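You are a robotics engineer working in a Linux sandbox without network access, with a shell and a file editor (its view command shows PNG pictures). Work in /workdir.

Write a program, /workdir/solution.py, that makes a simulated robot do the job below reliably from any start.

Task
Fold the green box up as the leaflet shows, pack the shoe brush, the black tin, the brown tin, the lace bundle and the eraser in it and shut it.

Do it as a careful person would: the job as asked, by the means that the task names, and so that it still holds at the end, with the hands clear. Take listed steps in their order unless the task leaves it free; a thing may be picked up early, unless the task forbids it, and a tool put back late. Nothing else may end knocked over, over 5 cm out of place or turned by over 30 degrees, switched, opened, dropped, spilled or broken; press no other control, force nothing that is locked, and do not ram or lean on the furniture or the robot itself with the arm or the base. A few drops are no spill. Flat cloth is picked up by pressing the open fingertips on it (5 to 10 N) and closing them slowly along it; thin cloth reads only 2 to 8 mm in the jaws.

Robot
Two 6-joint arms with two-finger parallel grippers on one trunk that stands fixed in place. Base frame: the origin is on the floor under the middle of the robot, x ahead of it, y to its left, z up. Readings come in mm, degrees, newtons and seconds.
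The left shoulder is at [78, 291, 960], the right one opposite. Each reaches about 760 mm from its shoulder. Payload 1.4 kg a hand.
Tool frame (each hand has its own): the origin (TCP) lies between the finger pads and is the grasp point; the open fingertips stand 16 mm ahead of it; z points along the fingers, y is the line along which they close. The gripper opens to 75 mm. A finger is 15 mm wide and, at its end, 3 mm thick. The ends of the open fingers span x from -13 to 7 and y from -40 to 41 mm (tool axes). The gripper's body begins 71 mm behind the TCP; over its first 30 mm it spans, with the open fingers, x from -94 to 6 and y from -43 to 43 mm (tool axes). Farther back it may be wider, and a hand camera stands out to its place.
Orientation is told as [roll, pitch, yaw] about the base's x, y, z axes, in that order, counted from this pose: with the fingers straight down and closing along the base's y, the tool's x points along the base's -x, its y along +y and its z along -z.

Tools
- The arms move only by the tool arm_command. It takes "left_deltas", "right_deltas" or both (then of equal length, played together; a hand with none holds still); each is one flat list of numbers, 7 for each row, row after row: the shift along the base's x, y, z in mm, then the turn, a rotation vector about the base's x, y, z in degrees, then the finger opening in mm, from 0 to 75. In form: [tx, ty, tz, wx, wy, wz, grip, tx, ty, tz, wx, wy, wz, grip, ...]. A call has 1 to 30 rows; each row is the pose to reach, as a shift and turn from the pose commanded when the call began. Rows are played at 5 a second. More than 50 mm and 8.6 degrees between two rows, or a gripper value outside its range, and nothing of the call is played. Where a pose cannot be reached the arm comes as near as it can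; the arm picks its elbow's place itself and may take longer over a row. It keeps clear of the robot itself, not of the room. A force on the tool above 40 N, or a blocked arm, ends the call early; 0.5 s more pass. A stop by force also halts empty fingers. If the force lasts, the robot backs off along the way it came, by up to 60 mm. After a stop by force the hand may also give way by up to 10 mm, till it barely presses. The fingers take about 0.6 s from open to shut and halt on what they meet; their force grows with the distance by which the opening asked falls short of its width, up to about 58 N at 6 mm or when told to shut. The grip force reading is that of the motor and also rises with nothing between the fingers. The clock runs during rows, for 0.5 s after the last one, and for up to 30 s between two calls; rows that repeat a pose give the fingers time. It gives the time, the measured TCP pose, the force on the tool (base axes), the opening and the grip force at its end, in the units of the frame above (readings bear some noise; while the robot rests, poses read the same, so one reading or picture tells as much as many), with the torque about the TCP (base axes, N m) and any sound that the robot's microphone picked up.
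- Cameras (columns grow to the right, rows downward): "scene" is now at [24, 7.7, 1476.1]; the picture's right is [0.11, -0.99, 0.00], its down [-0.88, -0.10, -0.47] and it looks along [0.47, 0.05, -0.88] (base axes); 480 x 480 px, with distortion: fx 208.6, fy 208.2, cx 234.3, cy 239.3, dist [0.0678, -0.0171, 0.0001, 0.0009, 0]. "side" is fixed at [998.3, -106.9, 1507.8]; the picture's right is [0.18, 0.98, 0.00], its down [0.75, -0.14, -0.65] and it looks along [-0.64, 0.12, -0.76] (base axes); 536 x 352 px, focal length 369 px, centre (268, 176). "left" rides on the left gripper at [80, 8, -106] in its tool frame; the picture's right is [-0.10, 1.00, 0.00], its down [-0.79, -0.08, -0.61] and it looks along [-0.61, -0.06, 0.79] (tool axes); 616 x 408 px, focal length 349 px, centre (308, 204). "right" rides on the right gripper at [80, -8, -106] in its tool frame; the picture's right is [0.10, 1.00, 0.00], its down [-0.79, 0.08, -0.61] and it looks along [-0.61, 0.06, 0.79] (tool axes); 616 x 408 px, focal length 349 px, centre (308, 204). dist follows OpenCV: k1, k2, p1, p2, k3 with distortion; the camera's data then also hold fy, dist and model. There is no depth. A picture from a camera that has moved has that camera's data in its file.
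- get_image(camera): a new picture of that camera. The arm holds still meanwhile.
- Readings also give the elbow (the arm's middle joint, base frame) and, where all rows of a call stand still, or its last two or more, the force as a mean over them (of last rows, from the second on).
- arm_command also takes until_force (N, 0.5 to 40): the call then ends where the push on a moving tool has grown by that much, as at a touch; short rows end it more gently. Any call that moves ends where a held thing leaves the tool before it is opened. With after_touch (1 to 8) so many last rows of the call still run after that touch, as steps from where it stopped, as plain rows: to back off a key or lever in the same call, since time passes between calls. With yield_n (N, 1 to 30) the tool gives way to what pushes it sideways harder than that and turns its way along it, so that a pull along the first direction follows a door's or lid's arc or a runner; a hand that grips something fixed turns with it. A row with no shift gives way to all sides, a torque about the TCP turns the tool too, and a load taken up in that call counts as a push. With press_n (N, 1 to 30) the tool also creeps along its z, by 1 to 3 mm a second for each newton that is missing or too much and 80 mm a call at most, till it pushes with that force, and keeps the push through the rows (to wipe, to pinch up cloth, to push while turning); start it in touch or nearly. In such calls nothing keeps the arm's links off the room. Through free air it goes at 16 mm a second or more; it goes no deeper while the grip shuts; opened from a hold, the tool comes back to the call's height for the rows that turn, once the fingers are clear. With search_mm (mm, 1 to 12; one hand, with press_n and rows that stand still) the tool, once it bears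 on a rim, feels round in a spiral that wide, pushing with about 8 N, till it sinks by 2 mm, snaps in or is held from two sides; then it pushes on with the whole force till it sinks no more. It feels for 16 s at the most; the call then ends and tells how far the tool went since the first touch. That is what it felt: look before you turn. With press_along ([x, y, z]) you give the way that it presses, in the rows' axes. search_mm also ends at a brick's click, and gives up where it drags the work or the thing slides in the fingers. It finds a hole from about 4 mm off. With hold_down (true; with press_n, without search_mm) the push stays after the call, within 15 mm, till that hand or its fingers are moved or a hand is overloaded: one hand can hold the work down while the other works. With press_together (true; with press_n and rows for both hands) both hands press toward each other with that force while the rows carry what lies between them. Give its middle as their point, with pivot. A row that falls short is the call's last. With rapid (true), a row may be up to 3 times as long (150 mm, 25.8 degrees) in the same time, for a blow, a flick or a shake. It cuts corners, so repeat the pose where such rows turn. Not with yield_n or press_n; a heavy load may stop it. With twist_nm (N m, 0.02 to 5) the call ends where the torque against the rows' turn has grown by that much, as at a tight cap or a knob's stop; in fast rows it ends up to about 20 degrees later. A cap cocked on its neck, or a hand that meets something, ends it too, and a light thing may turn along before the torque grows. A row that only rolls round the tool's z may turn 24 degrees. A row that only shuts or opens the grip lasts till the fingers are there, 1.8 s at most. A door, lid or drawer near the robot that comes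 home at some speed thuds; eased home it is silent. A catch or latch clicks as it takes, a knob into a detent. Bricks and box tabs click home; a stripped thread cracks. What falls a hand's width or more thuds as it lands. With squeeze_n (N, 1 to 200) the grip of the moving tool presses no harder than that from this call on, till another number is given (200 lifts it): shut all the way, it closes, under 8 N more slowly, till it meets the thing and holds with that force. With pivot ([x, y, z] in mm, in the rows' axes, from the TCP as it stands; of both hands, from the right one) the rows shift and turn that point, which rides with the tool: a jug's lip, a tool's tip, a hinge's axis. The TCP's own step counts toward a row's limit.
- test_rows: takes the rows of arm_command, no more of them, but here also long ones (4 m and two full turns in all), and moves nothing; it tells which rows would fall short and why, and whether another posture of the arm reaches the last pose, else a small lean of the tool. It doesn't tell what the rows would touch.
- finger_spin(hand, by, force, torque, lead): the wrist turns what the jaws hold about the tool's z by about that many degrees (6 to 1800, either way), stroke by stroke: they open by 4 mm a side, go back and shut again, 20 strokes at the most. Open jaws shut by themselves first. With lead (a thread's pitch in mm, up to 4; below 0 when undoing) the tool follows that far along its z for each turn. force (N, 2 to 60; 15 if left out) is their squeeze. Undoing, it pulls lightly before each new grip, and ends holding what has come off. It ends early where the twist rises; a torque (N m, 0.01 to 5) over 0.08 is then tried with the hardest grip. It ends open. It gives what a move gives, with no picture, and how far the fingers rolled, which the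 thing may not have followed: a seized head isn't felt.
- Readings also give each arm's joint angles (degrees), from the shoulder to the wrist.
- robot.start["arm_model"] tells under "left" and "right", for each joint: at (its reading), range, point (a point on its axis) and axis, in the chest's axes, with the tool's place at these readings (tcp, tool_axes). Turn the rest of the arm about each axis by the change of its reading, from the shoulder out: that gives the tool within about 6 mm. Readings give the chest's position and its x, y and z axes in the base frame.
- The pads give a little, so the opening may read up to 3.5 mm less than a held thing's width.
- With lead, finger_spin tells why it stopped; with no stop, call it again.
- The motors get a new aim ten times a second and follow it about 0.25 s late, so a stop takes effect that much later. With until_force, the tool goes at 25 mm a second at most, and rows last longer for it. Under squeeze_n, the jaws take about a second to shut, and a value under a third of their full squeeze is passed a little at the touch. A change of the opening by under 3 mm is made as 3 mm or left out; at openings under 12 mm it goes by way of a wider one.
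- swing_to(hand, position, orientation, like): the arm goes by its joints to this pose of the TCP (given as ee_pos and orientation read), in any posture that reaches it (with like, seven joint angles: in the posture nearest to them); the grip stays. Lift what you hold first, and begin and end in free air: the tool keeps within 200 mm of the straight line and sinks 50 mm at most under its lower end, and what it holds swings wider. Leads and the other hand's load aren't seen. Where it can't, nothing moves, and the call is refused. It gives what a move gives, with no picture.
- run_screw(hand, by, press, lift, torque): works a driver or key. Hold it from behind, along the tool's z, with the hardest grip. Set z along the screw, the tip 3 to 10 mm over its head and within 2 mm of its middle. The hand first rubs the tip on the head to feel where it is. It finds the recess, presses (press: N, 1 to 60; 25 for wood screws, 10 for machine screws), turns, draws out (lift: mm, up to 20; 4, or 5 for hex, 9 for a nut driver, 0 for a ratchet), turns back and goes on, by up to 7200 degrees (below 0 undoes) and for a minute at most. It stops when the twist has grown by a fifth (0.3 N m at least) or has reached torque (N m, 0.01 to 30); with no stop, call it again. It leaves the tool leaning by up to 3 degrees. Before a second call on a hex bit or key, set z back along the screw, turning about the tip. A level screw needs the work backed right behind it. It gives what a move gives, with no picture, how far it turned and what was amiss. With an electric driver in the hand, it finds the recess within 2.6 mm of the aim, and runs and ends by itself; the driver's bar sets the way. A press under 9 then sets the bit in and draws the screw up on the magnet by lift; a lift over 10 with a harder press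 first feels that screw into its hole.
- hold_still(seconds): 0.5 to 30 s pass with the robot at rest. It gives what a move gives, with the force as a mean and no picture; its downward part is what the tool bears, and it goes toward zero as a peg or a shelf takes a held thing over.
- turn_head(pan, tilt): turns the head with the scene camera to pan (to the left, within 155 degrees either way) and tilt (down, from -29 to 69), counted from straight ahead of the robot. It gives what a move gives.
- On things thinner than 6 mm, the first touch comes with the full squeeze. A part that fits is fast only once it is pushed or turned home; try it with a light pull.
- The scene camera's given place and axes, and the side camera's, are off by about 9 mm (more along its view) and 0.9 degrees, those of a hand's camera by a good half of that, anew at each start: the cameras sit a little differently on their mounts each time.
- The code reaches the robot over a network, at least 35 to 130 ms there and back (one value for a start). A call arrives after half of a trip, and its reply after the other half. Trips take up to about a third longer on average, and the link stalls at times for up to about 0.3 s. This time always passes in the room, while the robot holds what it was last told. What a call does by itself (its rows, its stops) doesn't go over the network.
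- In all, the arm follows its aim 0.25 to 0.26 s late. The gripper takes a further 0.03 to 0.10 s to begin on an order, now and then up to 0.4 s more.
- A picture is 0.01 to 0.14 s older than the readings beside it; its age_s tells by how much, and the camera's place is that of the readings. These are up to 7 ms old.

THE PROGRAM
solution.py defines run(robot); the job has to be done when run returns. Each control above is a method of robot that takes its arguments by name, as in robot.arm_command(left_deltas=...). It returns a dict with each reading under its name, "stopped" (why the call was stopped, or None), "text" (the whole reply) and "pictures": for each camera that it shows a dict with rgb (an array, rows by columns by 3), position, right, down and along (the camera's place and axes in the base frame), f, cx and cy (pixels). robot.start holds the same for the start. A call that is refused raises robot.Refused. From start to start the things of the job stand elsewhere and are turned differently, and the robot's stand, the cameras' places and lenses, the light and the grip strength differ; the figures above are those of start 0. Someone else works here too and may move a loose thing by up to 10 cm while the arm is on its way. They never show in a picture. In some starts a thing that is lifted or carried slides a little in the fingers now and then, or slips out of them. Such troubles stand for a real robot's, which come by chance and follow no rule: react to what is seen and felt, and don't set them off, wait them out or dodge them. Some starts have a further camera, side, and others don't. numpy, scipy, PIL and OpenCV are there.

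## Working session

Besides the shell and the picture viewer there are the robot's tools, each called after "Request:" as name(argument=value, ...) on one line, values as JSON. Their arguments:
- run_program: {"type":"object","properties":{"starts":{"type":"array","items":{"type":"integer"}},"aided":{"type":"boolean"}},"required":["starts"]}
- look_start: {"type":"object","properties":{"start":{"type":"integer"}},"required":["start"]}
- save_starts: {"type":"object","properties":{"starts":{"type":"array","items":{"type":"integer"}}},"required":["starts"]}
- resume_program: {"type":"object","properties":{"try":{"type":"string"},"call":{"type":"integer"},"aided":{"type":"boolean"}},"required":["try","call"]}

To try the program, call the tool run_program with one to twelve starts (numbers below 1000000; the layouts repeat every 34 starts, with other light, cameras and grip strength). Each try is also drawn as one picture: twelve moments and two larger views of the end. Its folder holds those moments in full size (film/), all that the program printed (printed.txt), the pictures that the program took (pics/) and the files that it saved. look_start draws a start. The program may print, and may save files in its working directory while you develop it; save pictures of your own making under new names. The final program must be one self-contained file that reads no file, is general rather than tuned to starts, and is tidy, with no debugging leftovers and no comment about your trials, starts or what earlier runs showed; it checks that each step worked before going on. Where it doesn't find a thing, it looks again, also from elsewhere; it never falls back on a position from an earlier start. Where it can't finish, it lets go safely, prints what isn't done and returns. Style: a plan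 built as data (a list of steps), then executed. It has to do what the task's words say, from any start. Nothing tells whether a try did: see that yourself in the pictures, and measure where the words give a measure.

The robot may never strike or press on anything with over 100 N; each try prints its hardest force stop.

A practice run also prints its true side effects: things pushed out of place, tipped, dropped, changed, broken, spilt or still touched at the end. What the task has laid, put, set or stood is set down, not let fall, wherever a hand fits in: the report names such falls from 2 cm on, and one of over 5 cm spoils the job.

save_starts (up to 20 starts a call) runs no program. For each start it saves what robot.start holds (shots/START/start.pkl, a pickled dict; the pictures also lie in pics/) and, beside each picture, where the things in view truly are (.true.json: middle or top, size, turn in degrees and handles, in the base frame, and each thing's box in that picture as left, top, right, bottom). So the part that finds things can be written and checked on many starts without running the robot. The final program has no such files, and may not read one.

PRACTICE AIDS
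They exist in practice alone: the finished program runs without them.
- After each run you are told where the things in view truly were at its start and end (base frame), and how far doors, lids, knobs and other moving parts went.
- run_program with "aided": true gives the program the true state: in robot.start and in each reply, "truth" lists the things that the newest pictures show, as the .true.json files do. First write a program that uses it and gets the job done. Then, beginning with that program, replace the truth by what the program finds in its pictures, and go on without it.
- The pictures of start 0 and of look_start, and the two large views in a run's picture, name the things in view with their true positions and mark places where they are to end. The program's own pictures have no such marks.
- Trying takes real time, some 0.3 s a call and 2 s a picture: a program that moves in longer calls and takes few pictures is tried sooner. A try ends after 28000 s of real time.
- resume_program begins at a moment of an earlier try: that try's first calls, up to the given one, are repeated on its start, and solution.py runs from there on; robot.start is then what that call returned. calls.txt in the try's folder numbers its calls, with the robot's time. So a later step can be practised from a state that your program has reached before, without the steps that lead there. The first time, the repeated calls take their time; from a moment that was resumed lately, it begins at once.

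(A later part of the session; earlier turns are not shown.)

```bash
cd /workdir; cat src/e_sight.py
```

```text
# ---------------------------------------------------------------- seeing

def marks():
    """Points along the outlines: their panel, place, way along the edge, way out of the panel, and if the edge is cut."""
    found = []
    for i, (name, (_, _, _, corners)) in enumerate(PANELS.items()):
        hinges = [p for other, p in PANELS.items() if name in (other, p[0])]
        for a, b in zip(corners, np.roll(corners, -1, 0)):
            along = unit(b - a)
            out = cross(along, Z) * np.sign(dot(cross(along, Z), a - corners.mean(0)))
            cut = all(abs(np.array([a, b]) @ p[1] - p[2]).max() > .1 for p in hinges)
            found += [(i, a + t * along, along, out, cut) for t in spread(4, norm(b - a) - 4, 6) if norm(b - a) > 11]
    return [np.array(column) for column in zip(*found)]


MARK_PANELS, MARKS, MARK_ALONG, MARK_OUT, MARK_CUT = marks()
CARRIES = np.array([[other in family(name) for name in PANELS] for other in PANELS])
BORDERS = np.array([np.resize(ConvexHull(panel[3][:, :2]).equations, (8, 3)) for panel in PANELS.values()])
GRAIN = 4   # pixels to a cell of the coarse pictures


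def ramp(value, low, high):
    return np.clip((value - low) / (high - low), 0, 1)


def logarithmic(rgb):
    return np.log(cv2.GaussianBlur(rgb.astype(np.float32), (0, 0), .7) + 5)


def wood_samples(rgb):
    """The colours of some pixels that show wood, less what they would be in white light."""
    colours = logarithmic(rgb)[::6, ::6].reshape(-1, 3)
    r, g, b = colours.T
    return colours[(abs(r - b - .5) < .25) & (abs(r - g - .17) < .15) & (g > 4.5)] - np.float32([.155, 0, -.28])


class Picture:
    """A picture with its camera's true place and axes, and with what the robot itself hides marked out."""

    def __init__(self, data, eye, axes, white, balls, fingers=()):
        self.eye, self.axes, self.rgb = eye, axes, data["rgb"]
        self.f, self.centre = data["f"], np.array([data["cx"], data["cy"]]) - .5
        if "dist" in data:
            seen, plain = (np.c_[np.diag([self.f, fy, 0])[:, :2], [*self.centre, 1]] for fy in (data["fy"], self.f))
            self.rgb = cv2.undistort(self.rgb, seen, np.array(data["dist"], float), None, plain)
        self.colours = r, g, b = np.moveaxis(logarithmic(self.rgb) - white, 2, 0)
        self.green = ramp(np.minimum(g - r, g - b + .15), .04, .3)
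        height, width = r.shape
        cells = np.stack(np.meshgrid(np.arange(width // GRAIN), np.arange(height // GRAIN)), -1)
        rays = self.rays((cells + .5) * GRAIN - .5)
        radii, far = np.resize(RADII, len(balls)) + 8, norm(balls - eye)
        hidden = (rays @ (balls - eye).T > np.sqrt(np.maximum(far ** 2 - radii ** 2, 0)) + 1e6 * (far < radii)).any(-1)
        hidden = np.uint8(hidden | pierces(eye, eye + 2000 * rays, [(*BEAM[:2], BEAM[2] + 10)]))
        for points in fingers:
            cv2.fillConvexPoly(hidden, cv2.convexHull(np.int32(self.pixels(points) / GRAIN)), 1)
        clear = np.float32(1 - cv2.dilate(hidden, np.ones((5, 5) if len(fingers) else (1, 1))))
        self.clear = cv2.resize(clear, (width, height))
        self.votes = (2 * cv2.resize(self.green, clear.shape[::-1], interpolation=cv2.INTER_AREA) - 1) * clear
        self.doubt = np.repeat([1, .25], 3)   # how far the camera may be shifted and turned from where it is taken to be
        self.slip, self.certainty = np.zeros(6), np.zeros((6, 6))

    def pixels(self, points):
        local = (points - self.eye) @ self.axes
        return self.centre + self.f * local[..., :2] / np.maximum(local[..., 2:], 10)

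    def rays(self, pixels):
        return unit(np.concatenate([(pixels - self.centre) / self.f, np.ones_like(pixels[..., :1])], -1)) @ self.axes.T

    def at(self, layer, pixels):
        return map_coordinates(layer, [pixels[..., 1], pixels[..., 0]], order=1)

    def shows(self, points, blocks):
        """The share of these points that neither the robot nor the blocks hide."""
        return ((self.at(self.clear, self.pixels(points)) > .5) & ~pierces(self.eye, points, blocks)).mean()

    def focus(self):
        """A point ahead of the camera, about where a hand's fingers are."""
        return self.eye + 130 * self.axes[:, 2]

    def nudge(self, twist):
        turn, focus = rot(twist[3:]), self.focus()
        self.eye, self.axes, self.slip = focus + twist[:3] + turn @ (self.eye - focus), turn @ self.axes, self.slip + twist

    def agreement(self, box):
        """How many more cells are green than not where this box would be seen."""
        shape = np.zeros_like(self.votes)
        for name, points in EDGES.items():
            cv2.fillPoly(shape, [np.int32(8 * ((self.pixels(box.on(name, points)) + .5) / GRAIN - .5))], 1, shift=3)
        return np.vdot(shape, self.votes)

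    def visible(self, box):
        """The marks at which green should end: their panels, places, pixels and the way out of the green."""
        R, t = (np.array(part) for part in zip(*(box.frames[name] for name in PANELS)))
        eyes = apply(R.swapaxes(1, 2), self.eye - t)
        faces, axes = np.sign(eyes[:, 2]) * CARD / 2, R[MARK_PANELS]
        points, out = t[MARK_PANELS] + apply(axes, MARKS + faces[MARK_PANELS, None] * Z), apply(axes, MARK_OUT)
        pixels, far = self.pixels(points), norm(points - self.eye)
        normals = unit(self.pixels(points + apply(axes, MARK_ALONG)) - pixels)[:, ::-1] * [1, -1]
        widths = dot(self.pixels(points + out) - pixels, normals)
        normals *= np.sign(widths)[:, None]
        rays = self.rays(pixels + normals * np.array([-3, 2, 5])[:, None, None])[:, None] @ R
        depths = (faces - eyes[:, 2])[:, None] / (rays[..., 2] + 1e-9)
        hits = eyes[:, None, :2] + depths[..., None] * rays[..., :2]
        met = (hits @ BORDERS[..., :2].swapaxes(1, 2) + BORDERS[:, None, :, 2]).max(-1) < 1.5
        depths = np.where(met & (depths > 0) & (np.arange(len(R))[:, None] != MARK_PANELS), depths, np.inf).min(1)
        cut = MARK_CUT & (dot(out, self.eye - points) * CARD * self.f / far ** 2 > 1.3)
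        good = (depths[:2].min(0) > far + 1) & (cut | np.isinf(depths[1:].min(0))) & (abs(widths) > .2 * self.f / far)
        good &= (self.at(self.clear, pixels) > .9) & ((points - self.eye) @ self.axes[:, 2] > 40)
        return MARK_PANELS[good], points[good], pixels[good], normals[good]

    def edges(self, box, reach):
        """How far out from its marks the green really ends, how a change of the box or the camera moves them, and how
        green it is again beyond each."""
        panels, points, pixels, normals = self.visible(box)
        steps, rows = np.arange(-reach - 3, reach + 3.1, .5), np.arange(len(points))
        lines = pixels[:, None] + steps[:, None] * normals[:, None]
        green, clear = self.at(self.green, lines), self.at(self.clear, lines) > .5
        sums = np.cumsum(green, 1)
        inside, outside = (sums[:, 5:-7] - sums[:, :-12]) / 5, (sums[:, 11:-1] - sums[:, 6:-6]) / 5
        drops = (inside - outside) * clear[:, :-12] * clear[:, 12:] * (inside > .55)
        best = (drops * np.exp(-.4 * (steps[6:-6] / reach) ** 2)).argmax(1)
        slopes = np.maximum(-np.diff(green, axis=1), 0)[rows[:, None], best[:, None] + np.arange(2, 10)]
        offsets = steps[best + 6] + slopes @ np.linspace(-1.75, 1.75, 8) / (slopes.sum(1) + 1e-6)
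        depth = (points - self.eye) @ self.axes[:, 2]
        pull = np.c_[self.f * normals, -dot(normals, pixels - self.centre)] @ self.axes.T / depth[:, None]
        origins, axes = (np.array(part) for part in zip((box.origin, Z), *map(box.crease, PANELS)))
        turns = np.radians(dot(pull[:, None], cross(axes, points[:, None] - origins)))
        turns[:, 1:] *= CARRIES[panels]
        moves = np.c_[pull[:, :2], turns, -pull, -np.radians(cross(points - self.focus(), pull))]
        return np.where(drops[rows, best] > .25, offsets, np.inf), moves, green[:, -1]


def place_roughly(box, pictures, loose=(), step=32):
    """The box moved, and its loose folds turned, till it covers the green in the pictures best."""
    def rating(change):
        now = box.changed(change)
        return areas @ [picture.agreement(now) for picture in pictures] - 4 * abs(change[3:]).sum() - 4 * norm(change[:3])

    areas = np.array([(GRAIN * norm(box.origin - picture.eye) / picture.f) ** 2 for picture in pictures])
    moves = np.eye(3 + len(PANELS))
    best = 0 * moves[0]
    slides = [np.r_[box.R[:2, :2] @ m[:2], m[2], best[3:]] for m in
              np.array([(1, 0, 0), (0, 1, 0), (0, 0, .4), (.7, 0, .3), (-.7, 0, .3)]) for m in (m, -m)]
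    while step >= 2:
        if step in (32, 8):
            for i in (3 + list(PANELS).index(name) for name in loose):
                angles = np.r_[0, np.arange(0, 105, 6) - box.folds[list(PANELS)[i - 3]]]
                best = max((best + (a - best[i]) * moves[i] for a in angles), key=rating)
        for _ in range(8):
            better = max([best] + [best + step * slide for slide in slides], key=rating)
            if better is best:
                break
            best = better
        step //= 2
    return box.changed(best)


def fit(box, pictures, freedom, reaches=(12, 12, 8, 8, 5, 5, 3, 3)):
    """The box, and each camera, moved within their freedom onto the edges.

    Also gives the share of marks that found an edge, and the doubt that is left about each fold.
    """
    count = len(freedom)
    priors, change = np.concatenate([freedom] + [picture.doubt for picture in pictures]) ** -2., np.zeros(count)
    for reach in reaches:
        matrix = np.diag(priors)
        vector, found = -priors * np.concatenate([change] + [picture.slip for picture in pictures]), []
        for i, picture in enumerate(pictures):
            offsets, moves, _ = picture.edges(box.changed(change), reach)
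            weighted = moves.T * .4 / (1 + (offsets / max(reach / 3, 1)) ** 2) / max(reach / 4, 1) ** 2
            columns = np.r_[:count, count + 6 * i:count + 6 * i + 6]
            matrix[np.ix_(columns, columns)] += weighted @ moves
            vector[columns] += weighted @ np.nan_to_num(offsets, posinf=0)
            picture.certainty = (weighted @ moves)[count:, count:]
            found.append(abs(offsets) < 2)
        step = np.linalg.solve(matrix, vector)
        change += step[:count]
        for picture, twist in zip(pictures, step[count:].reshape(-1, 6)):
            picture.nudge(twist)
    found = np.concatenate(found)
    return box.changed(change), found.sum() / (len(found) + 10), dict(zip(PANELS, np.diag(np.linalg.inv(matrix))[3:] ** .5))


def scan(box, pictures, names, expected):
    """The box with these folds at the angles, out of all, that suit the pictures best; and how clear each choice is.

    A fold is also tried with the next one turning back as far, which leaves the panels beyond it pointing as they did.
    """
    def rating(now):
        total = -sum(min(abs(now.folds[name] - expected.folds[name]) / 4, 5) for name in names)
        for picture in pictures:
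            offsets, _, beyond = picture.edges(now, 3)
            total += ((1.1 + .7 * beyond) * np.exp(-(offsets / 2.5) ** 2) - .8).sum() + picture.agreement(now) / 6
        return total

    leads = {}
    for name in names:
        turns = np.r_[0, np.arange(-66 if "ear" in name else -6, 104, 4) - box.folds[name]]
        choices = [(turn, {name: box.folds[name] + turn}) for turn in turns]
        for other in names:
            if PANELS[other][0] == name and PANELS[other][1] @ PANELS[name][1] > 0:
                choices += [(turn, {**folds, other: box.folds[other] - turn}) for turn, folds in choices[1:len(turns)]
                            if -6 < box.folds[other] - turn < 104]
        turns, ratings = np.array([(turn, rating(box.folded(folds))) for turn, folds in choices]).T
        best = ratings.argmax()
        box, leads[name] = box.folded(choices[best][1]), ratings[best] - ratings[abs(turns - turns[best]) > 12].max()
    return box, leads


def freedom(shift, turn, fold=.01, loose=()):
    return np.array([shift, shift, turn, .01] + [15 if name in loose else fold for name in list(PANELS)[1:]])


def locate(picture, box):
    """Move a camera whose place is only roughly known till the box's edges fit; gives the share of them that do."""
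    seen = place_roughly(box, [picture], step=16)
    turn = box.R @ seen.R.T
    picture.eye, picture.axes = box.origin + turn @ (picture.eye - seen.origin), turn @ picture.axes
    picture.doubt, doubt = np.repeat([20, 4], 3), picture.doubt
    share = fit(box, [picture], freedom(.01, .01), np.ceil(np.geomspace(picture.f / 14, 3, 14)))[1]
    picture.doubt, picture.slip = doubt, np.zeros(6)
    return share


FINGER_EDGE = np.array([(6.5, 43.5, -2), (6.5, 40.1, 14.8), (6.5, 39.3, 16), (6.5, 37.7, 16), (-5.5, 37.5, 16), (-24, 37.5, -2.5)])
FINGER_ENDS = np.array([(6.5, -38.5, 16), (6.5, 38.5, 16)])


def fingertips(hand, pictures):
    """The pixels at which a hand's camera shows the ends of the open fingers."""
    camera, ends = copy.copy(pictures[0]), []
    camera.eye, camera.axes = hand.mount
    roots = [cv2.GaussianBlur(np.sqrt(picture.rgb.astype(np.float32)).sum(2), (0, 0), .8) for picture in pictures]
    slopes = [(cv2.Sobel(root, -1, 1, 0), cv2.Sobel(root, -1, 0, 1)) for root in roots]
    for side, end in zip((-1, 1), FINGER_ENDS):
        corners = camera.pixels(FINGER_EDGE * [1, side, 1])
        points, normals = (np.array(part) for part in zip(*(
            (a + (b - a) * t, side * unit(b - a)[::-1] * [-1, 1]) for a, b in zip(corners, corners[1:])
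            for count in [int(min(norm(b - a), 14))] for t in (np.arange(count) + .5) / count)))
        best = np.zeros(2)
        for span in (np.arange(-32, 33), np.linspace(-1.2, 1.2, 17)):
            shifts = best + np.array(list(itertools.product(span, span)))
            pixels = shifts[:, None] + points
            contrast = sum(np.clip(camera.at(across, pixels) * normals[:, 0] + camera.at(down, pixels) * normals[:, 1], -30, 45)
                           for across, down in slopes)
            best = shifts[contrast.sum(1).argmax()]
        ends.append(camera.pixels(end) + best)
    return np.array(ends)


def calibrate(views, touches, box):
    """Fit the arms' errors to pictures located on the blank and to touches of it; gives the blank where it then is."""
    sigmas = np.r_[1.2, [2.5] * 5, 10, 10, 3, [4] * 3, [.5] * 3, .01, .04, .04, .2, .2, .01, [.15] * 6]
    known = []
    for hand, pictures in views.items():
        reads, focus, axes = (np.array(part) for part in zip(*((p.read, p.focus(), p.axes) for p in pictures)))
        spreads = [np.linalg.inv(p.certainty + 1e-4 * np.eye(6)) + np.diag(np.repeat([.7, .22], 3) ** 2) for p in pictures]
        known.append((hand, copy.copy(pictures[0]), reads, hand.weight(reads), focus, axes,
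                      np.linalg.inv(np.linalg.cholesky(spreads)), fingertips(hand, pictures)))

    def residuals(x):
        out, turn = [x[:3] / [9, 9, 1]], rot(x[2] * Z)
        for errors, (hand, camera, reads, weight, focus, axes, scales, ends) in zip(x[3:].reshape(2, 27), known):
            eyes, views = hand.camera(reads, errors, weight)
            misses = np.c_[eyes + 130 * views[..., 2] - (focus - box.origin) @ turn.T - box.origin - x[:3] * [1, 1, 0],
                           rotvec(views @ (turn @ axes).swapaxes(1, 2))]
            camera.eye, camera.axes = hand.mount[0] + errors[9:12], rot(errors[12:15]) @ hand.mount[1]
            out += [apply(scales, misses).ravel(), 2 * (camera.pixels(FINGER_ENDS) - ends).ravel(), errors / sigmas]
            for read, tip in touches[hand]:
                p, R = hand.chain(read + hand.misreading(read, errors))[:2]
                out.append([2 * ((p + R @ tip)[2] + errors[8] - TABLE - CARD)])
        return np.concatenate(out)

    result = least_squares(residuals, np.zeros(57), loss="soft_l1", f_scale=2)
    if abs(result.x[3:] / np.tile(sigmas, 2)).max() > 4.5:
        raise Trouble("the measurements of the arms make no sense")
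    for hand, errors in zip(views, result.x[3:].reshape(2, 27)):
        hand.errors, hand.target = errors, hand.target - hand.misreading(hand.read) + hand.misreading(hand.read, errors)
    return Box(*(box.where + result.x[:3]))


def grid(middle, size, scale, yaw=0.):
    """Points on the level plane around a point: rows run along x, columns along y."""
    span = np.arange(-size, size + 1, scale)
    return middle + np.stack(np.meshgrid(span, span, 0, indexing="ij"), -1)[:, :, 0] @ yawed(yaw).T


def from_above(picture, layer, points):
    return np.float32(picture.at(layer * picture.clear, picture.pixels(points)))


def match(shapes, middle, scale, yaws):
    """Where weighted outlines (map, corners, weight) fit their maps best: the mean rating, and x, y and yaw."""
    half = int(max(norm(corners[:, :2]).max() for _, corners, _ in shapes) / scale) + 2
    maps = {id(plane): plane for plane, _, _ in shapes}

    def rate(yaw):
        stamps = {key: np.zeros((2 * half + 1,) * 2, np.float32) for key in maps}
        for plane, corners, weight in shapes:
            cells = corners[:, :2] @ yawed(yaw)[:2, :2].T / scale + half
            cv2.fillPoly(stamps[id(plane)], [np.int32(8 * cells[:, ::-1])], weight, shift=3)
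        rating = sum(cv2.filter2D(maps[key], -1, stamp, borderType=cv2.BORDER_CONSTANT) for key, stamp in stamps.items())
        cell = np.array(np.unravel_index(rating.argmax(), rating.shape))
        return rating.max() / sum(abs(stamp).sum() for stamp in stamps.values()), *(middle[:2] + scale * (cell - len(rating) // 2)), yaw

    best = max(map(rate, yaws))
    if len(yaws) > 1:
        best = max(map(rate, best[3] + (yaws[1] - yaws[0]) * np.linspace(-.6, .6, 7)))
    return best[0], np.array(best[1:])


def band(a, b, width):
    """A level strip along the line from a to b, on its left side or, with a width below 0, on its right."""
    a, b = np.array([a, b], float)
    side = width * unit(b - a)[::-1] * [-1, 1]
    return np.array([a, b, b + side, a + side])


def find_blank(picture):
    middle = np.array([400, 100, TABLE])
    green = from_above(picture, 2 * picture.green - 1, grid(middle, 600, 6))
    rating, where = match([(green, panel[3], 1) for panel in PANELS.values()], middle, 6, np.arange(0, 360, 6.))
    return Box(*where) if rating > .25 else None


# The table's own axes begin at its near right corner and run to the right and away from the robot.
TABLE_OUTLINE = np.array([(-1000, 0), (0, 0), (0, 345), (165, 345), (165, 715), (-100, 715)])


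def woodiness(picture):
    r, g, b = picture.colours
    return ramp(r - b, .16, .32) * ramp(g, -.6, -.3)


def find_table(picture, near):
    """The place and the axes of the table's near right corner."""
    wood = from_above(picture, 2 * woodiness(picture) - 1, grid(near, 1000, 5))
    strips = [(wood, band(a, b, 25 * side), side) for side in (-1, 1) for a, b in zip(TABLE_OUTLINE, TABLE_OUTLINE[1:])]
    rating, (x, y, yaw) = match(strips, near, 5, np.arange(-130, 20, 3.))
    return rating, np.array([x, y, TABLE]), yawed(yaw)


def find_leaflet(picture, corner, axes):
    """The place and the axes of the middle of the leaflet's foot."""
    r, g, b = picture.colours
    near = corner + axes @ [-500, 400, 0]
    white, wood = (from_above(picture, 2 * layer - 1, grid(near, 360, 4))
                   for layer in (ramp(r - b, .25, .12) * ramp(g, -.1, .1), woodiness(picture)))
    foot = band((-210, 0), (210, 0), 30)
    x, y, yaw = match([(wood, band((-240, -22), (240, -22), 60), 1), (white, foot, 1), (wood, foot, -1)],
                      near, 4, atan2(axes[1, 0], axes[0, 0]) + np.arange(-21, 22, 3.))[1]
    return np.array([x, y, TABLE]), yawed(yaw)


# The length, width and height of each of the goods, and the height from which on it shows its colour.
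GOODS = {"shoe brush": (110, 34, 23, 20), "black tin": (55, 55, 20, 0), "brown tin": (55, 55, 20, 8),
         "lace bundle": (74, 24, 17, 2), "eraser": (50, 30, 20, 0)}


def outline(name, place, yaw):
    """Points around the foot of one of the goods."""
    length, width = GOODS[name][:2]
    turns = np.arange(0, 360, 30.)
    points = np.c_[cos(turns), sin(turns), 0 * turns]
    if length != width:
        points = np.clip(2 * points, -1, 1)
    return place + points * [length / 2, width / 2, 0] @ yawed(yaw).T


def as_block(name, place, yaw, margin=0):
    half = np.array(GOODS[name][:3]) / 2
    return place + half * Z, yawed(yaw), half * ([.9, .9, 1] if half[0] == half[1] else 1) + margin


def likeness(picture, name, near):
    """How much each pixel looks like one of the goods, and like the wood or the card that it may lie on.

    Brightness counts against that of the surroundings, as seen at about the distance of a point; card is darker than wood.
    """
    (r, g, b), scale = picture.colours, picture.f / norm(near - picture.eye)
    wood = ramp(abs(r - g - .17), .14, .08) * ramp(abs(g - b - .36), .24, .16)
    ground, window = np.maximum(wood, picture.green) * picture.clear, (int(110 * scale),) * 2
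    red, green = (layer - cv2.blur(even * ground, window) / (cv2.blur(ground, window) + 1e-3)
                  for layer, even in ((r, r), (g, g + picture.green)))
    if name == "shoe brush":
        return ramp(red, 0, .35) * wood, ground
    if name == "black tin":
        layer = ramp(green, -.2, -.65) * ramp(abs(r - g - .04), .24, .16)
    elif name == "brown tin":
        layer = ramp(r - g, .22, .36) * ramp(g - b, .22, .34) * ramp(green, .2, 0)
    elif name == "lace bundle":
        label = ramp(green, 0, .2) * ramp(abs(r - b - .1), .22, .14) * ramp(r - g, -.1, -.03)
        layer = np.maximum(ramp(r - g, .25, .42) * ramp(g - b, .38, .28), .6 * label)
    else:
        layer = ramp(g - b, .45, .65) * ramp(r - g, .42, .32) * ramp(r - g, -.1, 0)
    return cv2.morphologyEx(layer, cv2.MORPH_CLOSE, np.ones((2 * int(4 * scale) + 1,) * 2)), ground


def find_good(picture, name, near, size, possible):
    """How well one of the goods stands out on all sides, somewhere around a point on its support; its place and yaw."""
    length, width, *heights = GOODS[name]
    scale, (layer, ground), round_one = 2 if size < 200 else 4, likeness(picture, name, near), length == width
    inside, yaws = np.array([length, width]) * (.8 if round_one else .92), np.arange(0, 90, 30.) if round_one else np.arange(0, 180, 9.)

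    def mean(plane, sides):
        return cv2.blur(plane, tuple(2 * np.int32(sides[::-1] / scale / 2) + 1), borderType=cv2.BORDER_CONSTANT)

    def rate(points):
        plane = np.minimum(*(from_above(picture, layer, points + height * Z) for height in heights))
        seen, under = (from_above(picture, part, points + heights[0] * Z) for part in (1, ground))
        around = [np.roll(mean(plane + .4 * (1 - seen), np.where(np.arange(2) == axis, 10, inside)), side * round((extent / 2 + 9) / scale), axis)
                  for axis, extent in enumerate((length, width)) for side in (-1, 1)]
        lies = ramp(mean(under, inside + 60) / (mean(seen, inside + 60) + .01), .3, .45) * (norm(points - near) < size)
        return (mean(plane, inside) - .6 * np.max(around, 0) - .4 * np.mean(around, 0)) * lies

    places = np.array([grid(near, size + length / 2 + 20, scale, yaw) for yaw in yaws])
    ratings = np.array([rate(points) for points in places])
    ratings[ratings > .1] *= possible(places[ratings > .1])
    best = ratings >= .85 * ratings.max()
    ratings, places, yaws = ratings[best], places[best], yaws[best.nonzero()[0]]
    weights = (ratings - ratings.min() + 1e-3) * (norm(places - places[ratings.argmax()]) < 20)
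    return ratings.max(), weights @ places / weights.sum(), atan2(weights @ sin(2 * yaws), weights @ cos(2 * yaws)) / 2
```

```bash
cd /workdir; cat src/a_geometry.py src/c_box.py src/d_motion.py
```

```text
import collections
import contextlib
import copy
import functools
import itertools
import re

import cv2
import numpy as np
from scipy.interpolate import interp1d
from scipy.ndimage import map_coordinates
from scipy.optimize import least_squares
from scipy.spatial import ConvexHull
from scipy.spatial.distance import cdist
from scipy.spatial.transform import Rotation

# Lengths are in mm, angles in degrees, forces in N and moments in N m.
X, Y, Z = np.eye(3)
TABLE = 740.0


class Trouble(Exception):
    """A step cannot be done as things stand."""


def sin(a):
    return np.sin(np.radians(a))


def cos(a):
    return np.cos(np.radians(a))


def atan2(y, x):
    return np.degrees(np.arctan2(y, x))


def wrap(a):
    return (a + 180) % 360 - 180


def norm(v):
    return np.sqrt(np.square(v).sum(-1))


def unit(v):
    v = np.asarray(v, float)
    return v / np.maximum(norm(v), 1e-9)[..., None]


def dot(a, b):
    return (a * b).sum(-1)


def cross(a, b):
    return a[..., [1, 2, 0]] * b[..., [2, 0, 1]] - a[..., [2, 0, 1]] * b[..., [1, 2, 0]]


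def rot(w):
    """Rotation matrices of rotation vectors."""
    w = np.radians(w)
    return cv2.Rodrigues(w)[0] if w.ndim == 1 else Rotation.from_rotvec(w).as_matrix()


def yawed(a):
    """Rotation matrices about the vertical."""
    c, s, o = cos(a), sin(a), np.zeros_like(a)
    return np.stack([c, -s, o, s, c, o, o, o, o + 1], -1).reshape(*np.shape(a), 3, 3)


def rotvec(R):
    return Rotation.from_matrix(R).as_rotvec(degrees=True)


def apply(R, v):
    return (R @ np.asarray(v, float)[..., None])[..., 0]


def spread(a, b, step):
    """From a to b, both included, in steps of at most this size."""
    return np.linspace(a, b, int(np.ceil(abs(b - a) / step)) + 1)


def attitude(fingers, camera):
    """The tool's axes with the fingers pointing one way and the camera's side turned toward another."""
    z = unit(fingers)
    x = unit(camera - z * dot(z, np.asarray(camera, float))[..., None])
    return np.stack([x, cross(z, x), z], -1)


def leaning(lean, toward, roll):
    """Fingers down with the camera's side at azimuth roll, then tipped to point toward an azimuth."""
    return rot(lean * np.array([sin(toward), -cos(toward), 0])) @ attitude(-Z, np.array([cos(roll), sin(roll), 0]))
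# ---------------------------------------------------------------- the box

CARD = 3.0


def rectangle(u, v0, v1):
    return [(-u, v0), (u, v0), (u, v1), (-u, v1)]


def blank():
    """Each panel of the flat blank: its parent, the way out from its crease, the crease's distance, its outline.

    u runs from the base's middle to the right side, v to the lid. Folding the base tips the box onto its back.
    """
    tabs = [(-95.5, -203.3), (-73, -203.3), (-72, -206.3), (-41, -206.3), (-40, -203.3)]
    panels = {
        "base": (None, -Y, -91.5, rectangle(101.5, -91.5, 91.5)),
        "front": ("base", -Y, 91.5, rectangle(101.5, -144.5, -91.5)),
        "top": ("front", -Y, 144.5, [(-98.3, -151.5), (98.3, -151.5), (101.5, -144.5), (-101.5, -144.5)]),
        "inner": ("top", -Y, 151.5, tabs + [(-u, v) for u, v in tabs[::-1]] + [(98.3, -151.5), (-98.3, -151.5)]),
        "back": ("base", Y, 91.5, rectangle(101.5, 91.5, 144.5)),
        "lid": ("back", Y, 144.5, rectangle(97, 144.5, 317.5)),
        "tuck": ("lid", Y, 317.5, [(-92, 317.5), (92, 317.5), (80, 362), (-80, 362)]),
    }
    ear = np.array([(104.5, 88), (152.3, 88), (152.3, 129), (143, 148), (104.5, 148)])
    wing = np.array([(97, 150), (106, 152.5), (113, 157), (124, 169), (132, 181.5), (141.7, 200), (141.7, 293.5),
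                     (97, 310.5)])
    for side, s in (("left", -1), ("right", 1)):
        panels[side] = ("base", s * X, 101.5, np.array([(101.5, -88), (154.4, -88), (154.4, 88), (101.5, 88)]) * [s, 1])
        panels[side + " front ear"] = (side, -Y, 88, ear * [s, -1])
        panels[side + " back ear"] = (side, Y, 88, ear * [s, 1])
        panels[side + " wing"] = ("lid", s * X, 97, wing * [s, 1])
    return {name: (*p[:3], np.c_[p[3], np.zeros(len(p[3]))]) for name, p in panels.items()}


PANELS = blank()
AXES = {name: cross(panel[1], Z) for name, panel in PANELS.items()}
EDGES = {name: np.concatenate([np.linspace(a, b, int(norm(b - a) / 40) + 1, endpoint=False)
                               for a, b in zip(p[3], np.roll(p[3], -1, 0))]) for name, p in PANELS.items()}


def family(name):
    """A panel and all that hangs on it."""
    names = [name]
    for other, panel in PANELS.items():
        if panel[0] in names:
            names.append(other)
    return names


class Box:
    """Where the box stands and how far each crease is folded."""

    def __init__(self, x, y, yaw, folds=()):
        self.x, self.y, self.yaw = self.where = np.array([x, y, yaw], float)
        self.folds = {**dict.fromkeys(PANELS, 0.), **dict(folds)}
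        self.R, self.origin = rot(yaw * Z), np.array([x, y, TABLE])
        self.frames = {None: (self.R, self.origin + CARD / 2 * Z)}
        for name, (parent, out, distance, _) in PANELS.items():
            R, t = self.frames[parent]
            turned = R @ rot(AXES[name] * self.folds[name])
            self.frames[name] = turned, t + (R - turned) @ out * distance

    def folded(self, folds):
        return Box(self.x, self.y, self.yaw, {**self.folds, **folds})

    def place(self, point):
        """A point given in u, v and the height over the table."""
        return self.origin + apply(self.R, point)

    def on(self, name, point):
        """Where a point of the flat blank is now; its third value counts inward from the card's middle."""
        R, t = self.frames[name]
        return t + apply(R, point)

    def crease(self, name):
        """A point on a panel's crease and the axis about which it folds."""
        return self.on(name, PANELS[name][1] * PANELS[name][2]), self.frames[name][0] @ AXES[name]

    def changed(self, change):
        """The box with its x, y, yaw and then each of its folds changed by so much."""
        return Box(*(self.where + change[:3]), {name: self.folds[name] + c for name, c in zip(PANELS, change[3:])})

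    def rim(self):
        """Points along the edges of all panels."""
        return np.concatenate([self.on(name, points) for name, points in EDGES.items()])

    def carried(self, points, places):
        """Where these points would be if the box stood at each of the places (x, y, yaw)."""
        turn = yawed(places[:, 2] - self.yaw)
        return (points - self.origin) @ turn.swapaxes(1, 2) + (places * [1, 1, 0] + TABLE * Z)[:, None]

    def blocks(self, without=()):
        """The panels as obstacles."""
        spans = {name: (p[3].min(0), p[3].max(0)) for name, p in PANELS.items() if name not in without}
        return [(self.on(name, (a + b) / 2), self.frames[name][0], (b - a + CARD * Z) / 2) for name, (a, b) in spans.items()]
# ---------------------------------------------------------------- moving

BEAM = (np.array([42, 0, 847.]), np.eye(3), np.array([122, 440, 48.]))   # the robot's own cross beam
MAST = (np.array([-45, 0, 1200.]), np.eye(3), np.array([30, 30, 310.]))
COLUMN = (np.array([0, 0, 700.]), np.eye(3), np.array([85, 85, 100.]))
TABLETOP = (np.array([400, 0, TABLE - 500]), np.eye(3), np.array([900, 900, 500.]))
FINGERS = 2 * len(FINGER_BALLS)
HAND = FINGERS + len(BODY_BALLS)


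def distances(points, blocks):
    """The distance from each point to the nearest block."""
    middles, axes, halves = (np.array(part) for part in zip(*blocks))
    local = (points @ np.concatenate(axes, 1)).reshape(*points.shape[:-1], len(blocks), 3) - np.einsum("bi,bij->bj", middles, axes)
    return norm(np.maximum(abs(local) - halves, 0)).min(-1)


def pierces(a, b, blocks):
    """Whether the lines from a to b pass through any of the blocks."""
    met = False
    for middle, axes, half in blocks:
        shares = (half * [[-1], [1]] - ((a - middle) @ axes)[..., None, :]) / (((b - a) @ axes)[..., None, :] + 1e-9)
        met |= np.maximum(shares.min(-2).max(-1), 0) < np.minimum(shares.max(-2).min(-1), 1)
    return met


def gaps(balls, blocks):
    return distances(balls, blocks) - RADII[:balls.shape[-2]]


def tucked(balls):
    """How far the hand stays from its own upper arm."""
    apart = norm(balls[..., FINGERS:HAND, None, :] - balls[..., None, -3:, :]).min(-1)
    return (apart - RADII[FINGERS:HAND]).min(-1) - RADII[-1]


def between(balls, others):
    """The distance from each pose of one arm to the nearest of the other arm's poses."""
    b = others.reshape(-1, 3)
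    nearest = [(cdist(part.reshape(-1, 3), b) - np.resize(RADII, len(b))).min(-1).reshape(len(part), len(RADII))
               for part in np.array_split(balls, len(balls) // 100 + 1)]
    return (np.concatenate(nearest) - RADII).min(-1)


def way(p, R, grip, force=(0, 0, 0), tip=TIP, moment=(0, 0, 0)):
    """A waypoint: the tool's point tip is at p and exerts a force and a moment there."""
    lever = R @ tip
    return p - lever, R, grip, np.r_[force, moment + cross(lever / 1000, np.asarray(force))]


class Hand(Arm):
    """An arm with what it was last told and what it last read."""

    def __init__(self, name, start):
        super().__init__(name, start)
        self.friction = np.array([.2, .5, .5, .45, .35, .3])   # how far a joint stays behind its command
        self.grip, self.wrench, self.heading = start[name + "_grip_width"], np.zeros(6), np.zeros(6)
        self.parked = np.array([15 if name == "left" else -15, -100, 95, 85, 0, 0.])
        self.note(start)
        self.let_be()

    def note(self, reply):
        self.read = self.angles(*tool_pose(reply, self.name))
        self.opening = reply[self.name + "_grip_width"]

    def let_be(self):
        """Take the pose that is read as the one commanded."""
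        self.command = self.read
        self.stay()

    def stay(self):
        """Take the pose that the arm has got to as the one that it is meant to have."""
        self.target, self.wrench, self.heading = self.actual(), np.zeros(6), np.zeros(6)

    def actual(self):
        """The true angles now."""
        load = self.command - self.read
        load = (load - np.clip(load, -self.friction, self.friction)) / SOFTNESS
        return self.read + self.misreading(self.read) - FLEX * load

    def at(self, tip=TIP):
        p, R = self.pose(self.actual())
        return p + R @ tip

    def posture(self, waypoint):
        """The angles and the opening at a waypoint."""
        return self.solve(*waypoint[:2]), waypoint[2]

    def lag(self):
        """How far the TCP stays behind where it is meant to be."""
        return self.pose(self.target)[0] - self.pose(self.actual())[0]

    def line(self, waypoints, step=30, turn=6.):
        """The rows (angles, opening, wrench) that lead straight through the waypoints."""
        rows, (p0, R0), grip0, wrench0 = [], self.pose(self.target), self.grip, self.wrench
        for p, R, grip, wrench in waypoints:
            w = rotvec(R @ R0.T)
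            n = int(max(norm(p - p0) / step, norm(w) / turn, norm((wrench - wrench0)[:3]) / 3.1) + 1)
            t = np.arange(1, n + 1)[:, None] / n
            rows += zip(self.solve(p0 + (p - p0) * t, rot(w * t) @ R0), grip0 + (grip - grip0) * t[:, 0],
                        wrench0 + (wrench - wrench0) * t)
            p0, R0, grip0, wrench0 = p, R, grip, wrench
        if min(self.room(row[0]) for row in rows) < -1:
            raise Trouble(f"the {self.name} hand cannot reach that")
        return rows

    def commands(self, rows):
        """The angles to command for these rows, with the joints' give and friction allowed for."""
        out = []
        for a, self.grip, self.wrench in rows:
            self.heading = np.clip(self.heading + (a - self.target) / .15, -1, 1)
            self.target = a
            aim = self.aim(a, self.torques(a, self.wrench)) + self.friction * self.heading
            out.append(np.r_[np.clip(aim, self.low + .3, self.high - .3), self.grip])
        return out


class Body:
    """Both arms, and the way to the robot."""

    def __init__(self, robot):
        self.robot, self.reply = robot, robot.start
        self.hands = self.left, self.right = Hand("left", robot.start), Hand("right", robot.start)
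        self.furniture, self.box = [BEAM, MAST], None
        self.carrying, self.clicks = False, 0

    def other(self, hand):
        return self.right if hand is self.left else self.left

    def take_in(self, reply):
        self.reply = reply
        self.clicks += sum(line.count("click") for line in reply["text"].split("\n") if line.startswith("heard"))
        for hand in self.hands:
            hand.note(reply)

    def wait(self, seconds):
        self.take_in(self.robot.hold_still(seconds=seconds))

    def play(self, tracks, **options):
        """Play rows for one hand or both. Card that comes and goes between open fingers is no reason to stop."""
        count = max(map(len, tracks.values()))
        commands = np.array([h.commands(tracks[h] + tracks[h][-1:] * (count - len(tracks[h]))) if h in tracks
                             else [np.r_[h.command, h.grip]] * count for h in self.hands])
        while commands.size:
            commands = np.concatenate([[[np.r_[h.command, c[0, 6]]] for h, c in zip(self.hands, commands)], commands], 1)
            poses = [h.chain(c[:, :6])[:2] for h, c in zip(self.hands, commands)]
            sizes = np.max([np.maximum(norm(np.diff(p, axis=0)) / 46, norm(rotvec(R[1:] @ R[:-1].swapaxes(1, 2))) / 8)
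                            for p, R in poses], 0)
            times = np.concatenate([[0]] + [i + np.linspace(0, 1, int(size) + 2)[1:] for i, size in enumerate(sizes)])
            commands = interp1d(range(commands.shape[1]), commands, axis=1)(times)
            deltas = {}
            for hand, c in zip(self.hands, commands[:, :31]):
                p, R = hand.chain(c[:, :6])[:2]
                deltas[hand.name + "_deltas"] = np.c_[p - p[0], rotvec(R @ R[0].T), np.clip(c[:, 6], 0, 75)][1:].ravel().tolist()
                hand.command = c[-1, :6]
            self.take_in(self.robot.arm_command(**deltas, **options))
            stopped = self.reply["stopped"] or ""
            short = [line for line in self.reply["text"].split("\n") if "out of reach" in line and any(
                float(mm) > 12 or float(degrees) > 7 for mm, degrees in re.findall(r"short by ([\d.]+) mm and ([\d.]+)", line))]
            if "left the tool" in stopped and not self.carrying and not short:
                for hand in self.hands:
                    hand.command = hand.read
                row = re.search(r"row (\d+)", stopped)
                commands = commands[:, min(int(row[1]) if row else 30, 30, len(times) - 1):]
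            elif stopped or short:
                for hand in self.hands:
                    hand.let_be() if stopped or any(line.startswith(hand.name) for line in short) else hand.stay()
                raise Trouble(f"a move was cut short: {stopped or short[0]}")
            else:
                commands = commands[:, 31:]

    def move(self, ways, step=30, turn=6., rest=1, **options):
        """Move one hand or both straight through their waypoints."""
        tracks = {hand: hand.line(waypoints, step, turn) for hand, waypoints in ways.items()}
        self.play({hand: rows + rows[-1:] * rest for hand, rows in tracks.items()}, **options)

    def grasp(self, hand, grip, **options):
        self.play({hand: [(hand.target, grip, hand.wrench)] * 5}, **options)

    def clearance(self, hand, a, grip, blocks, others=None):
        """How far an arm in these postures stays from the furniture, the table, the blocks and the other arm."""
        balls = hand.balls(a, grip)
        free = np.minimum(gaps(balls, self.furniture + [TABLETOP] + blocks).min(-1), tucked(balls) - 10)
        return free if others is None else np.minimum(free, between(balls, others) - 10)

    def route(self, hand, start, goal, width, blocks, others):
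        """The postures on the shortest of many detours that keeps clear of everything, if there is one."""
        weights = np.array([1, 1, 1, .8, .7, .6])

        def raised(a, height):
            p, R = hand.pose(a)
            return hand.solve(p + height * Z, R)

        def through(stops):
            legs = [np.linspace(a, b, int(abs((b - a) * weights).max() / 3) + 2)[1:] for a, b in zip(stops, stops[1:])]
            return np.concatenate(legs)

        def routes():
            yield [start, goal]
            random = np.random.default_rng(0)
            ups, downs = ([raised(a, height) for height in (0, 40, 90, 160, 240)] for a in (start, goal))
            ups, downs = ([a for a in these if hand.room(a) > 0] or these[:1] for these in (ups, downs))
            detours = (start + goal) / 2 + random.normal(size=(160, 6)) * [35, 25, 25, 20, 20, 20] - [0, 15, 0, 0, 0, 0]
            found = [[start, a, b, goal] for a, b in itertools.product(ups, downs)]
            found += [[start, random.choice(ups[:3]), a, random.choice(downs[:3]), goal] for a in detours if hand.room(a) > 0]
            yield from sorted(found, key=lambda stops: abs(np.diff(stops, axis=0) * weights).max(1).sum())

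        ends = self.clearance(hand, np.array([start, goal]), width, blocks, others)
        best, best_margin = None, -99
        for stops in routes() if between(hand.balls(goal, width)[None], others)[0] > 0 else ():
            path = through(stops)
            gone = np.arange(1, len(path) + 1)
            wanted = np.minimum(np.minimum(ends[0] + 3 * gone - 4, ends[1] + 3 * gone[::-1] - 4), 30)
            free = self.clearance(hand, path, width, blocks, others)
            margin = (free - wanted).min()
            if margin > best_margin and (free > np.minimum(wanted, 8) - 4).all():
                best, best_margin = list(path[:-1][1::2]) + [goal, goal], margin
            if margin >= 0:
                break
        return best

    def follow(self, hand, path, grip):
        if abs(path[-1] - hand.target).max() > .1 or grip != hand.grip:
            self.play({hand: [(a, grip, np.zeros(6)) for a in path]})
            if (abs(hand.command - hand.read) > hand.friction + .4).any():
                hand.command = hand.read + .6 * hand.friction * hand.heading
                self.play({hand: [(path[-1], grip, np.zeros(6))] * 2})

    def travel(self, goals, blocks=None, parking=True):
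        """Bring one hand or both through free air, each to its posture and opening; if need be, hands are parked first."""
        blocks = (self.box.blocks() if self.box else []) if blocks is None else blocks
        parks, known = {hand: (hand.parked, hand.grip) for hand in self.hands}, {}
        for parked, order in itertools.product([(), *zip(self.hands), self.hands, self.hands[::-1]] if parking else [()],
                                               itertools.permutations(goals)):
            now, legs = {hand: (hand.target, hand.opening) for hand in self.hands}, []
            for hand, (goal, grip) in [(hand, parks[hand]) for hand in parked] + [(hand, goals[hand]) for hand in order]:
                other, (start, opening) = self.other(hand), now[hand]
                key = hand, *start, *goal, *now[other][0]
                if key not in known:
                    known[key] = self.route(hand, start, goal, max(grip, opening), blocks, other.balls(*now[other]))
                if known[key] is None:
                    break
                now[hand], legs = (goal, grip), legs + [(hand, known[key], grip)]
            else:
                for leg in legs:
                    self.follow(*leg)
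                return
        raise Trouble("the hands find no clear way")
```

```bash
cd /workdir; cat tools/shell.py tools/dry.py tools/st.py tools/ed.py tools/all.sh; ls runs | tail -12
```

```text
"""development shell for the simulator: logs estimates against the truth, saves states for resuming"""
from dv import *
import dv,traceback,builtins
LOG=None
def log(*a):
    print(*a,file=LOG,flush=True) if LOG else print(*a)
dv.__dict__['print']=log
class Rec:
    def __init__(s,r): s.r=r;s.start=r.start;s.Refused=r.Refused;s.log=[];s.T={};s.fresh={};s.n=0;s.rows=0;s.t=r.start.get('time_s',0);s.take(r.start)
    def take(s,x):
        t=things(x);s.T.update(t);s.fresh.update(t);s.t=x.get('time_s',s.t)
    def __getattr__(s,k):
        f=getattr(s.r,k)
        def call(**a):
            x=f(**a);s.n+=1;s.take(x);s.rows+=len(a.get('left_deltas',()))//7
            if k=='get_image':
                B=s.B;s.log.append(dict(camera=a['camera'],call=s.n,T=dict(s.T),hands=copy.deepcopy(B.hands),box=B.box and (B.box.where,B.box.folds),goods=dict(B.goods),head=B.head))
            elif x.get('stopped') and 'left the tool' not in x['stopped'] or 'heard' in x['text']:
                log('   !',s.n,[l[:110] for l in x['text'].split('\n') if l.startswith(('heard','stopped'))])
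            return x
        return call
def truebox(T):
    g=T['green box'];return Box(*g['centre'][:2],g['yaw'],{TN.get(n[10:],n[10:]):x['now'] for n,x in T.items() if n.startswith('green box ') and 'now' in x})
class Dev(Job):
    peek=False
    def report(s,tag,show=()):
        R=s.robot
        if 'green box' not in R.T: return log(f'  #{R.n} {tag}',s.box.where.round(),*[f'{short(n)}={s.box.folds[n]:.0f}' for n in show])
        t=truebox(R.T);e=s.box.where-t.where;e[2]=wrap(e[2]);seen={TN.get(n[10:],n[10:]) for n in R.fresh};R.fresh={}
        bad=[n for n in PANELS if n in seen and(n in show or abs(s.box.folds[n]-t.folds[n])>(13 if n in('top','inner') else 7.5))];tilt=R.T['green box'].get('tilt',0)
        if bad or tilt>2 or tag<'see 0.7' or norm(e-getattr(s,'e0',99))>5: s.e0=e;log(f'  #{R.n} {tag}',t.where.round(),'e',e.round(),*[f'{short(n)}={t.folds[n]:.0f}{s.box.folds[n]-t.folds[n]:+.0f}' for n in bad],f'TILT {tilt}' if tilt and tilt>2 else '')
    def see(s,loose=(),*a):
        r=super().see(loose,*a);s.report(f'see {r[0]:.2f} p{len(s.robot.log)}'+''.join(f' ~{r[1][n]:.1f}' for n in loose[:2]),loose if len(loose)<5 else ());return r
    def choose(s,*a): s.last=r=super().choose(*a);return r
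    def begin(s,h,m,hold,*a):
        if h: log(f'  go {h.name[0]}{s.last[0]:.0f}',re.sub(r"np.\w+\((.*?)\)|'",r'\1',m.name)[:90],hold and (hold[0][:2],int(hold[1])))
        s.move_now=m;return super().begin(h,m,hold,*a)
    def shift(s,p): log('  shift',(p-s.box.where).round());super().shift(p)
    def work(s,h,w,*a,**k):
        super().work(h,w,*a,**k)
        if s.peek and 'green box' in s.robot.T:
            s.picture('scene');t=truebox(s.robot.T);pv=getattr(s,'prev',t);s.prev=t;q=lambda v:(v@t.R).round(1)
            log(f'    #{s.robot.n} {h.name[0]} lag',q(h.lag()),f'g{h.opening:.1f}',*([t.where.round()] if abs(t.where-pv.where).max()>1.5 else []),*[f'{short(n)}={t.folds[n]:.0f}' for n in PANELS if abs(t.folds[n]-pv.folds[n])>1.5])
    def tip(s,h,tip=TIP):
        """the true place of a point of the tool in the box's axes, from the hand's camera; and the estimate"""
        P=s.picture(h.name);t=truebox(s.robot.T);b=s.box;turn=t.R@b.R.T
        P.eye,P.axes=t.origin+turn@(P.eye-b.origin),turn@P.axes;P.doubt=np.repeat([5,1.],3)
        share=fit(t,[P],freedom(.01,.01),(20,16,12,8,5,5,3,3))[1]
        R=P.axes@(rot(h.errors[12:15])@h.mount[1]).T;p=P.eye-R@(h.mount[0]+h.errors[9:12])
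        return (p+R@tip-t.origin)@t.R,(h.at(tip)-b.origin)@b.R,share,t
    def play(s,tracks,**k):
        was=copy.deepcopy(s.hands)
        try: super().play(tracks,**k)
        except Trouble:
            pickle.dump((was,{h.name:t for h,t in tracks.items()},s.reply['text'],s.hands),open(f'stop_{s.robot.n}.pkl','wb'));raise
        finally:
            if s.box: builtins.print(f'#{s.robot.n}',*[f'{h.name[0]} lag {(h.lag()@s.box.R).round(1)} F {(h.wrench[:3]@s.box.R).round(1)} dev {(h.command-h.read).round(1)} g{h.opening:.1f}/{s.reply[h.name+"_grip_force"]:.0f} |' for h in tracks],file=DETAIL,flush=True)
    def spot(s,P,name,*a):
        r=super().spot(P,name,*a);t=s.robot.T.get(name)
        if r and t:
            p,y=s.lying()[name];e=p[:2]-t['centre'][:2];ey=wrap(2*(y-t['yaw']-90*(name=='eraser')))/2*('tin' not in name)
            if norm(e)>8 or abs(ey)>4 or s.peek: log('   spot',name[:5],f'p{len(s.robot.log)-1}',e.round(),round(ey))
        elif not r: log('   miss',name[:5],f'p{len(s.robot.log)-1}')
        return r
    def fetch(s,*a):
        r=super().fetch(*a);log(f'  #{s.robot.n} fetch',r[0].name,r[1],'lean',[round(float(np.degrees(np.arccos(-x[1][2,2])))) for x in r[2:]]);return r
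    def put(s,n):
        super().put(n);T=s.robot.T;t=truebox(T);log('  put at',((T[n]['centre']-t.origin)@t.R).round(),round(wrap(T[n]['yaw']-t.yaw)),'slot',s.arrangement[n])
    def save(s,i):
        pickle.dump({k:v for k,v in s.__dict__.items() if k not in('robot','last','move_now')}|dict(_n=s.robot.n,_T=s.robot.T),open(f'state_{i}.pkl','wb'))
def main(robot,state=None,first=0,last=99,peek=(),hook=None):
    global LOG,DETAIL
    LOG=open('log.txt','w');DETAIL=open('detail.txt','w');r=Rec(robot);t0=time.time();i=-1;end='finished'
    if state:
        B=Dev.__new__(Dev);d=pickle.load(open(state,'rb'));r.n=d.pop('_n');r.T=d.pop('_T');B.__dict__.update(d);B.robot=r
    else: B=Dev(r)
    r.B=B
    try:
        if not state: B.get_ready();B.report('ready')
        if hook: hook(B)
        for i,st in enumerate(PLAN):
            if first<=i<=last:
                B.save(i);log(f'{i} {st.words} #{r.n} t={r.t:.0f} real={time.time()-t0:.0f} cpu={time.process_time():.0f} rows={r.rows}');B.peek=i in peek;carry_out(B,st)
        B.save(min(len(PLAN),last+1))
    except (Trouble,robot.Refused) as e: end=f'stopped at {i}: {e}';log(end);B.back_off()
    except Exception: end=f'crash at {i}';log(traceback.format_exc()[-900:])
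    try:
        if last>=len(PLAN): B.stand_back()
    except Trouble as e: log(e)
    pickle.dump(dict(log=r.log,start=robot.start),open('rec.pkl','wb'));builtins.print(end,f't={r.t:.0f} real={time.time()-t0:.0f}')
"""dry run against an ideal robot: python3 tools/dry.py START..."""
from dv import *
from fake import Fake
_act=Hand.actual
Hand.actual=lambda h: getattr(h,'target',None) if hasattr(h,'target') else _act(h)
class Dry(Job):
    def __init__(s,n):
        r=Fake(n);super().__init__(r);T=s.T=things(r.start);g=T['green box'];s.box=Box(*g['centre'][:2],g['yaw']);s.out=[]
        s.note_furniture(s.picture('scene'));s.find_board();s.stand_back()
    def find_goods(s,names):
        for n in names:
            t=s.T[n]
            if n not in s.goods: s.goods[n]=False,np.r_[t['centre'][:2],749.],t['yaw']+90*(n=='eraser')
    def spot(s,*a): return True
    def see(s,*a): return 1,dict.fromkeys(PANELS,1)
    def picture(s,n):
        r=super().picture(n)
        return r
    def grasp(s,h,g,**o): super().grasp(h,g,**o);h.opening=60 if g==50 else g or s.width
    def pinch(s,h,m,t): s.width=t-1;super().pinch(h,m,t)
    def start_side(s,n): s.width=60;super().start_side(n)
    def fetch(s,n,slot): r=super().fetch(n,slot);s.width=r[1];s.out.append(f'{r[0].name[0]}{s.transfer(n,slot,s.box,s.lying())[0]:.0f}/{np.degrees(np.arccos(-r[2][1][2,2])):.0f}');return r
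    def work(s,h,w,*a,**k):
        super().work(h,w,*a,**k)
        if k.get('rest')==4: h.opening=8.5
    def choose(s,*a): s.last=r=super().choose(*a);return r
    def begin(s,h,m,*a):
        s.out.append(f'{h.name[0] if h else "-"}{s.last[0]:.0f}');return super().begin(h,m,*a)
    def shift(s,p): s.out.append('>%d,%d,%d'%tuple(p-s.box.where));super().shift(p)
def go(n,B=None,steps=None,save=None):
    B=B or Dry(n);t00=time.process_time()
    for i,st in enumerate(PLAN):
        if steps and i not in steps: continue
        if save: pickle.dump({k:v for k,v in B.__dict__.items() if k not in('last',)},open(f'/tmp/dry_{n}_{i}.pkl','wb'))
        B.out=[];t=time.process_time()
        try:
            for k in range(3):
                if not done(B,st,0): st.action(B,st.thing);B.look(st.goal,st.loose)
        except Exception as e:
            print(f'{i}:',*B.out,'FAIL',repr(e) if not isinstance(e,Trouble) else e,B.box.where.round(),end=' ');break
        print(f'{i}:',*B.out,f'({time.process_time()-t:.0f})' if time.process_time()-t>25 else '',end='| ',flush=True)
    print('cpu',round(time.process_time()-t00),'rows',B.robot.rows//2);return B
def load(n,i):
    B=Dry.__new__(Dry);B.__dict__.update(pickle.load(open(f'/tmp/dry_{n}_{i}.pkl','rb')))
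    B.goods={k:v if len(v)==3 else (False,*v) for k,v in B.goods.items()};return B
if __name__=='__main__':
    for n in sys.argv[1:]: print(n,end=') ');go(int(n),save=True)
"""a saved state of a simulator run as a dry job"""
from why import *
def state(run,i):
    B=Dry(int(run.split('start')[1])%34);d=pickle.load(open(f'/workdir/runs/{run}/state_{i}.pkl','rb'));d.pop('_n');B.T=d.pop('_T');errs=[h.errors for h in d['hands']]
    for k in ('box','table','room','board','furniture','goods','arrangement'):
        if k in d: setattr(B,k,d[k])
    if MAST[0][0]!=B.room[1][0][0]: B.room=B.room[:1]+[MAST]+B.room[1:];B.furnish()
    return B
"""exact replacements in src files"""
import glob
def rep(f,a,b,n=1):
    p=glob.glob(f'/workdir/src/{f}_*.py')[0] if len(f)==1 else '/workdir/'+f;s=open(p).read()
    assert s.count(a)==n,(f,s.count(a),a[:70]);open(p,'w').write(s.replace(a,b))
def cut(f,a,b,new=''):
    """replace from the start of a up to (not including) b"""
    p=glob.glob(f'/workdir/src/{f}_*.py')[0] if len(f)==1 else '/workdir/'+f;s=open(p).read()
    assert s.count(a)==1,(f,s.count(a),a[:70]);i=s.index(a);j=s.index(b,i+1) if b else len(s);open(p,'w').write(s[:i]+new+s[j:]);return s[i:j]
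#!/bin/bash
# all.sh layouts...: dry runs on a snapshot of src, results in /tmp/dry/N.txt
mkdir -p /tmp/dry; cd /workdir; export SRC=$(mktemp -d); cp src/* $SRC
echo "$@" | tr ' ' '\n' | xargs -P${P:-2} -I{} sh -c './py tools/dry.py {} > /tmp/dry/{}.txt 2>&1'
for n in "$@"; do cat /tmp/dry/$n.txt; done
077_start3
078_start3
079_start3
080_start3
081_start0
081_start1
081_start12
081_start17
081_start24
081_start4
081_start5
081_start7
```

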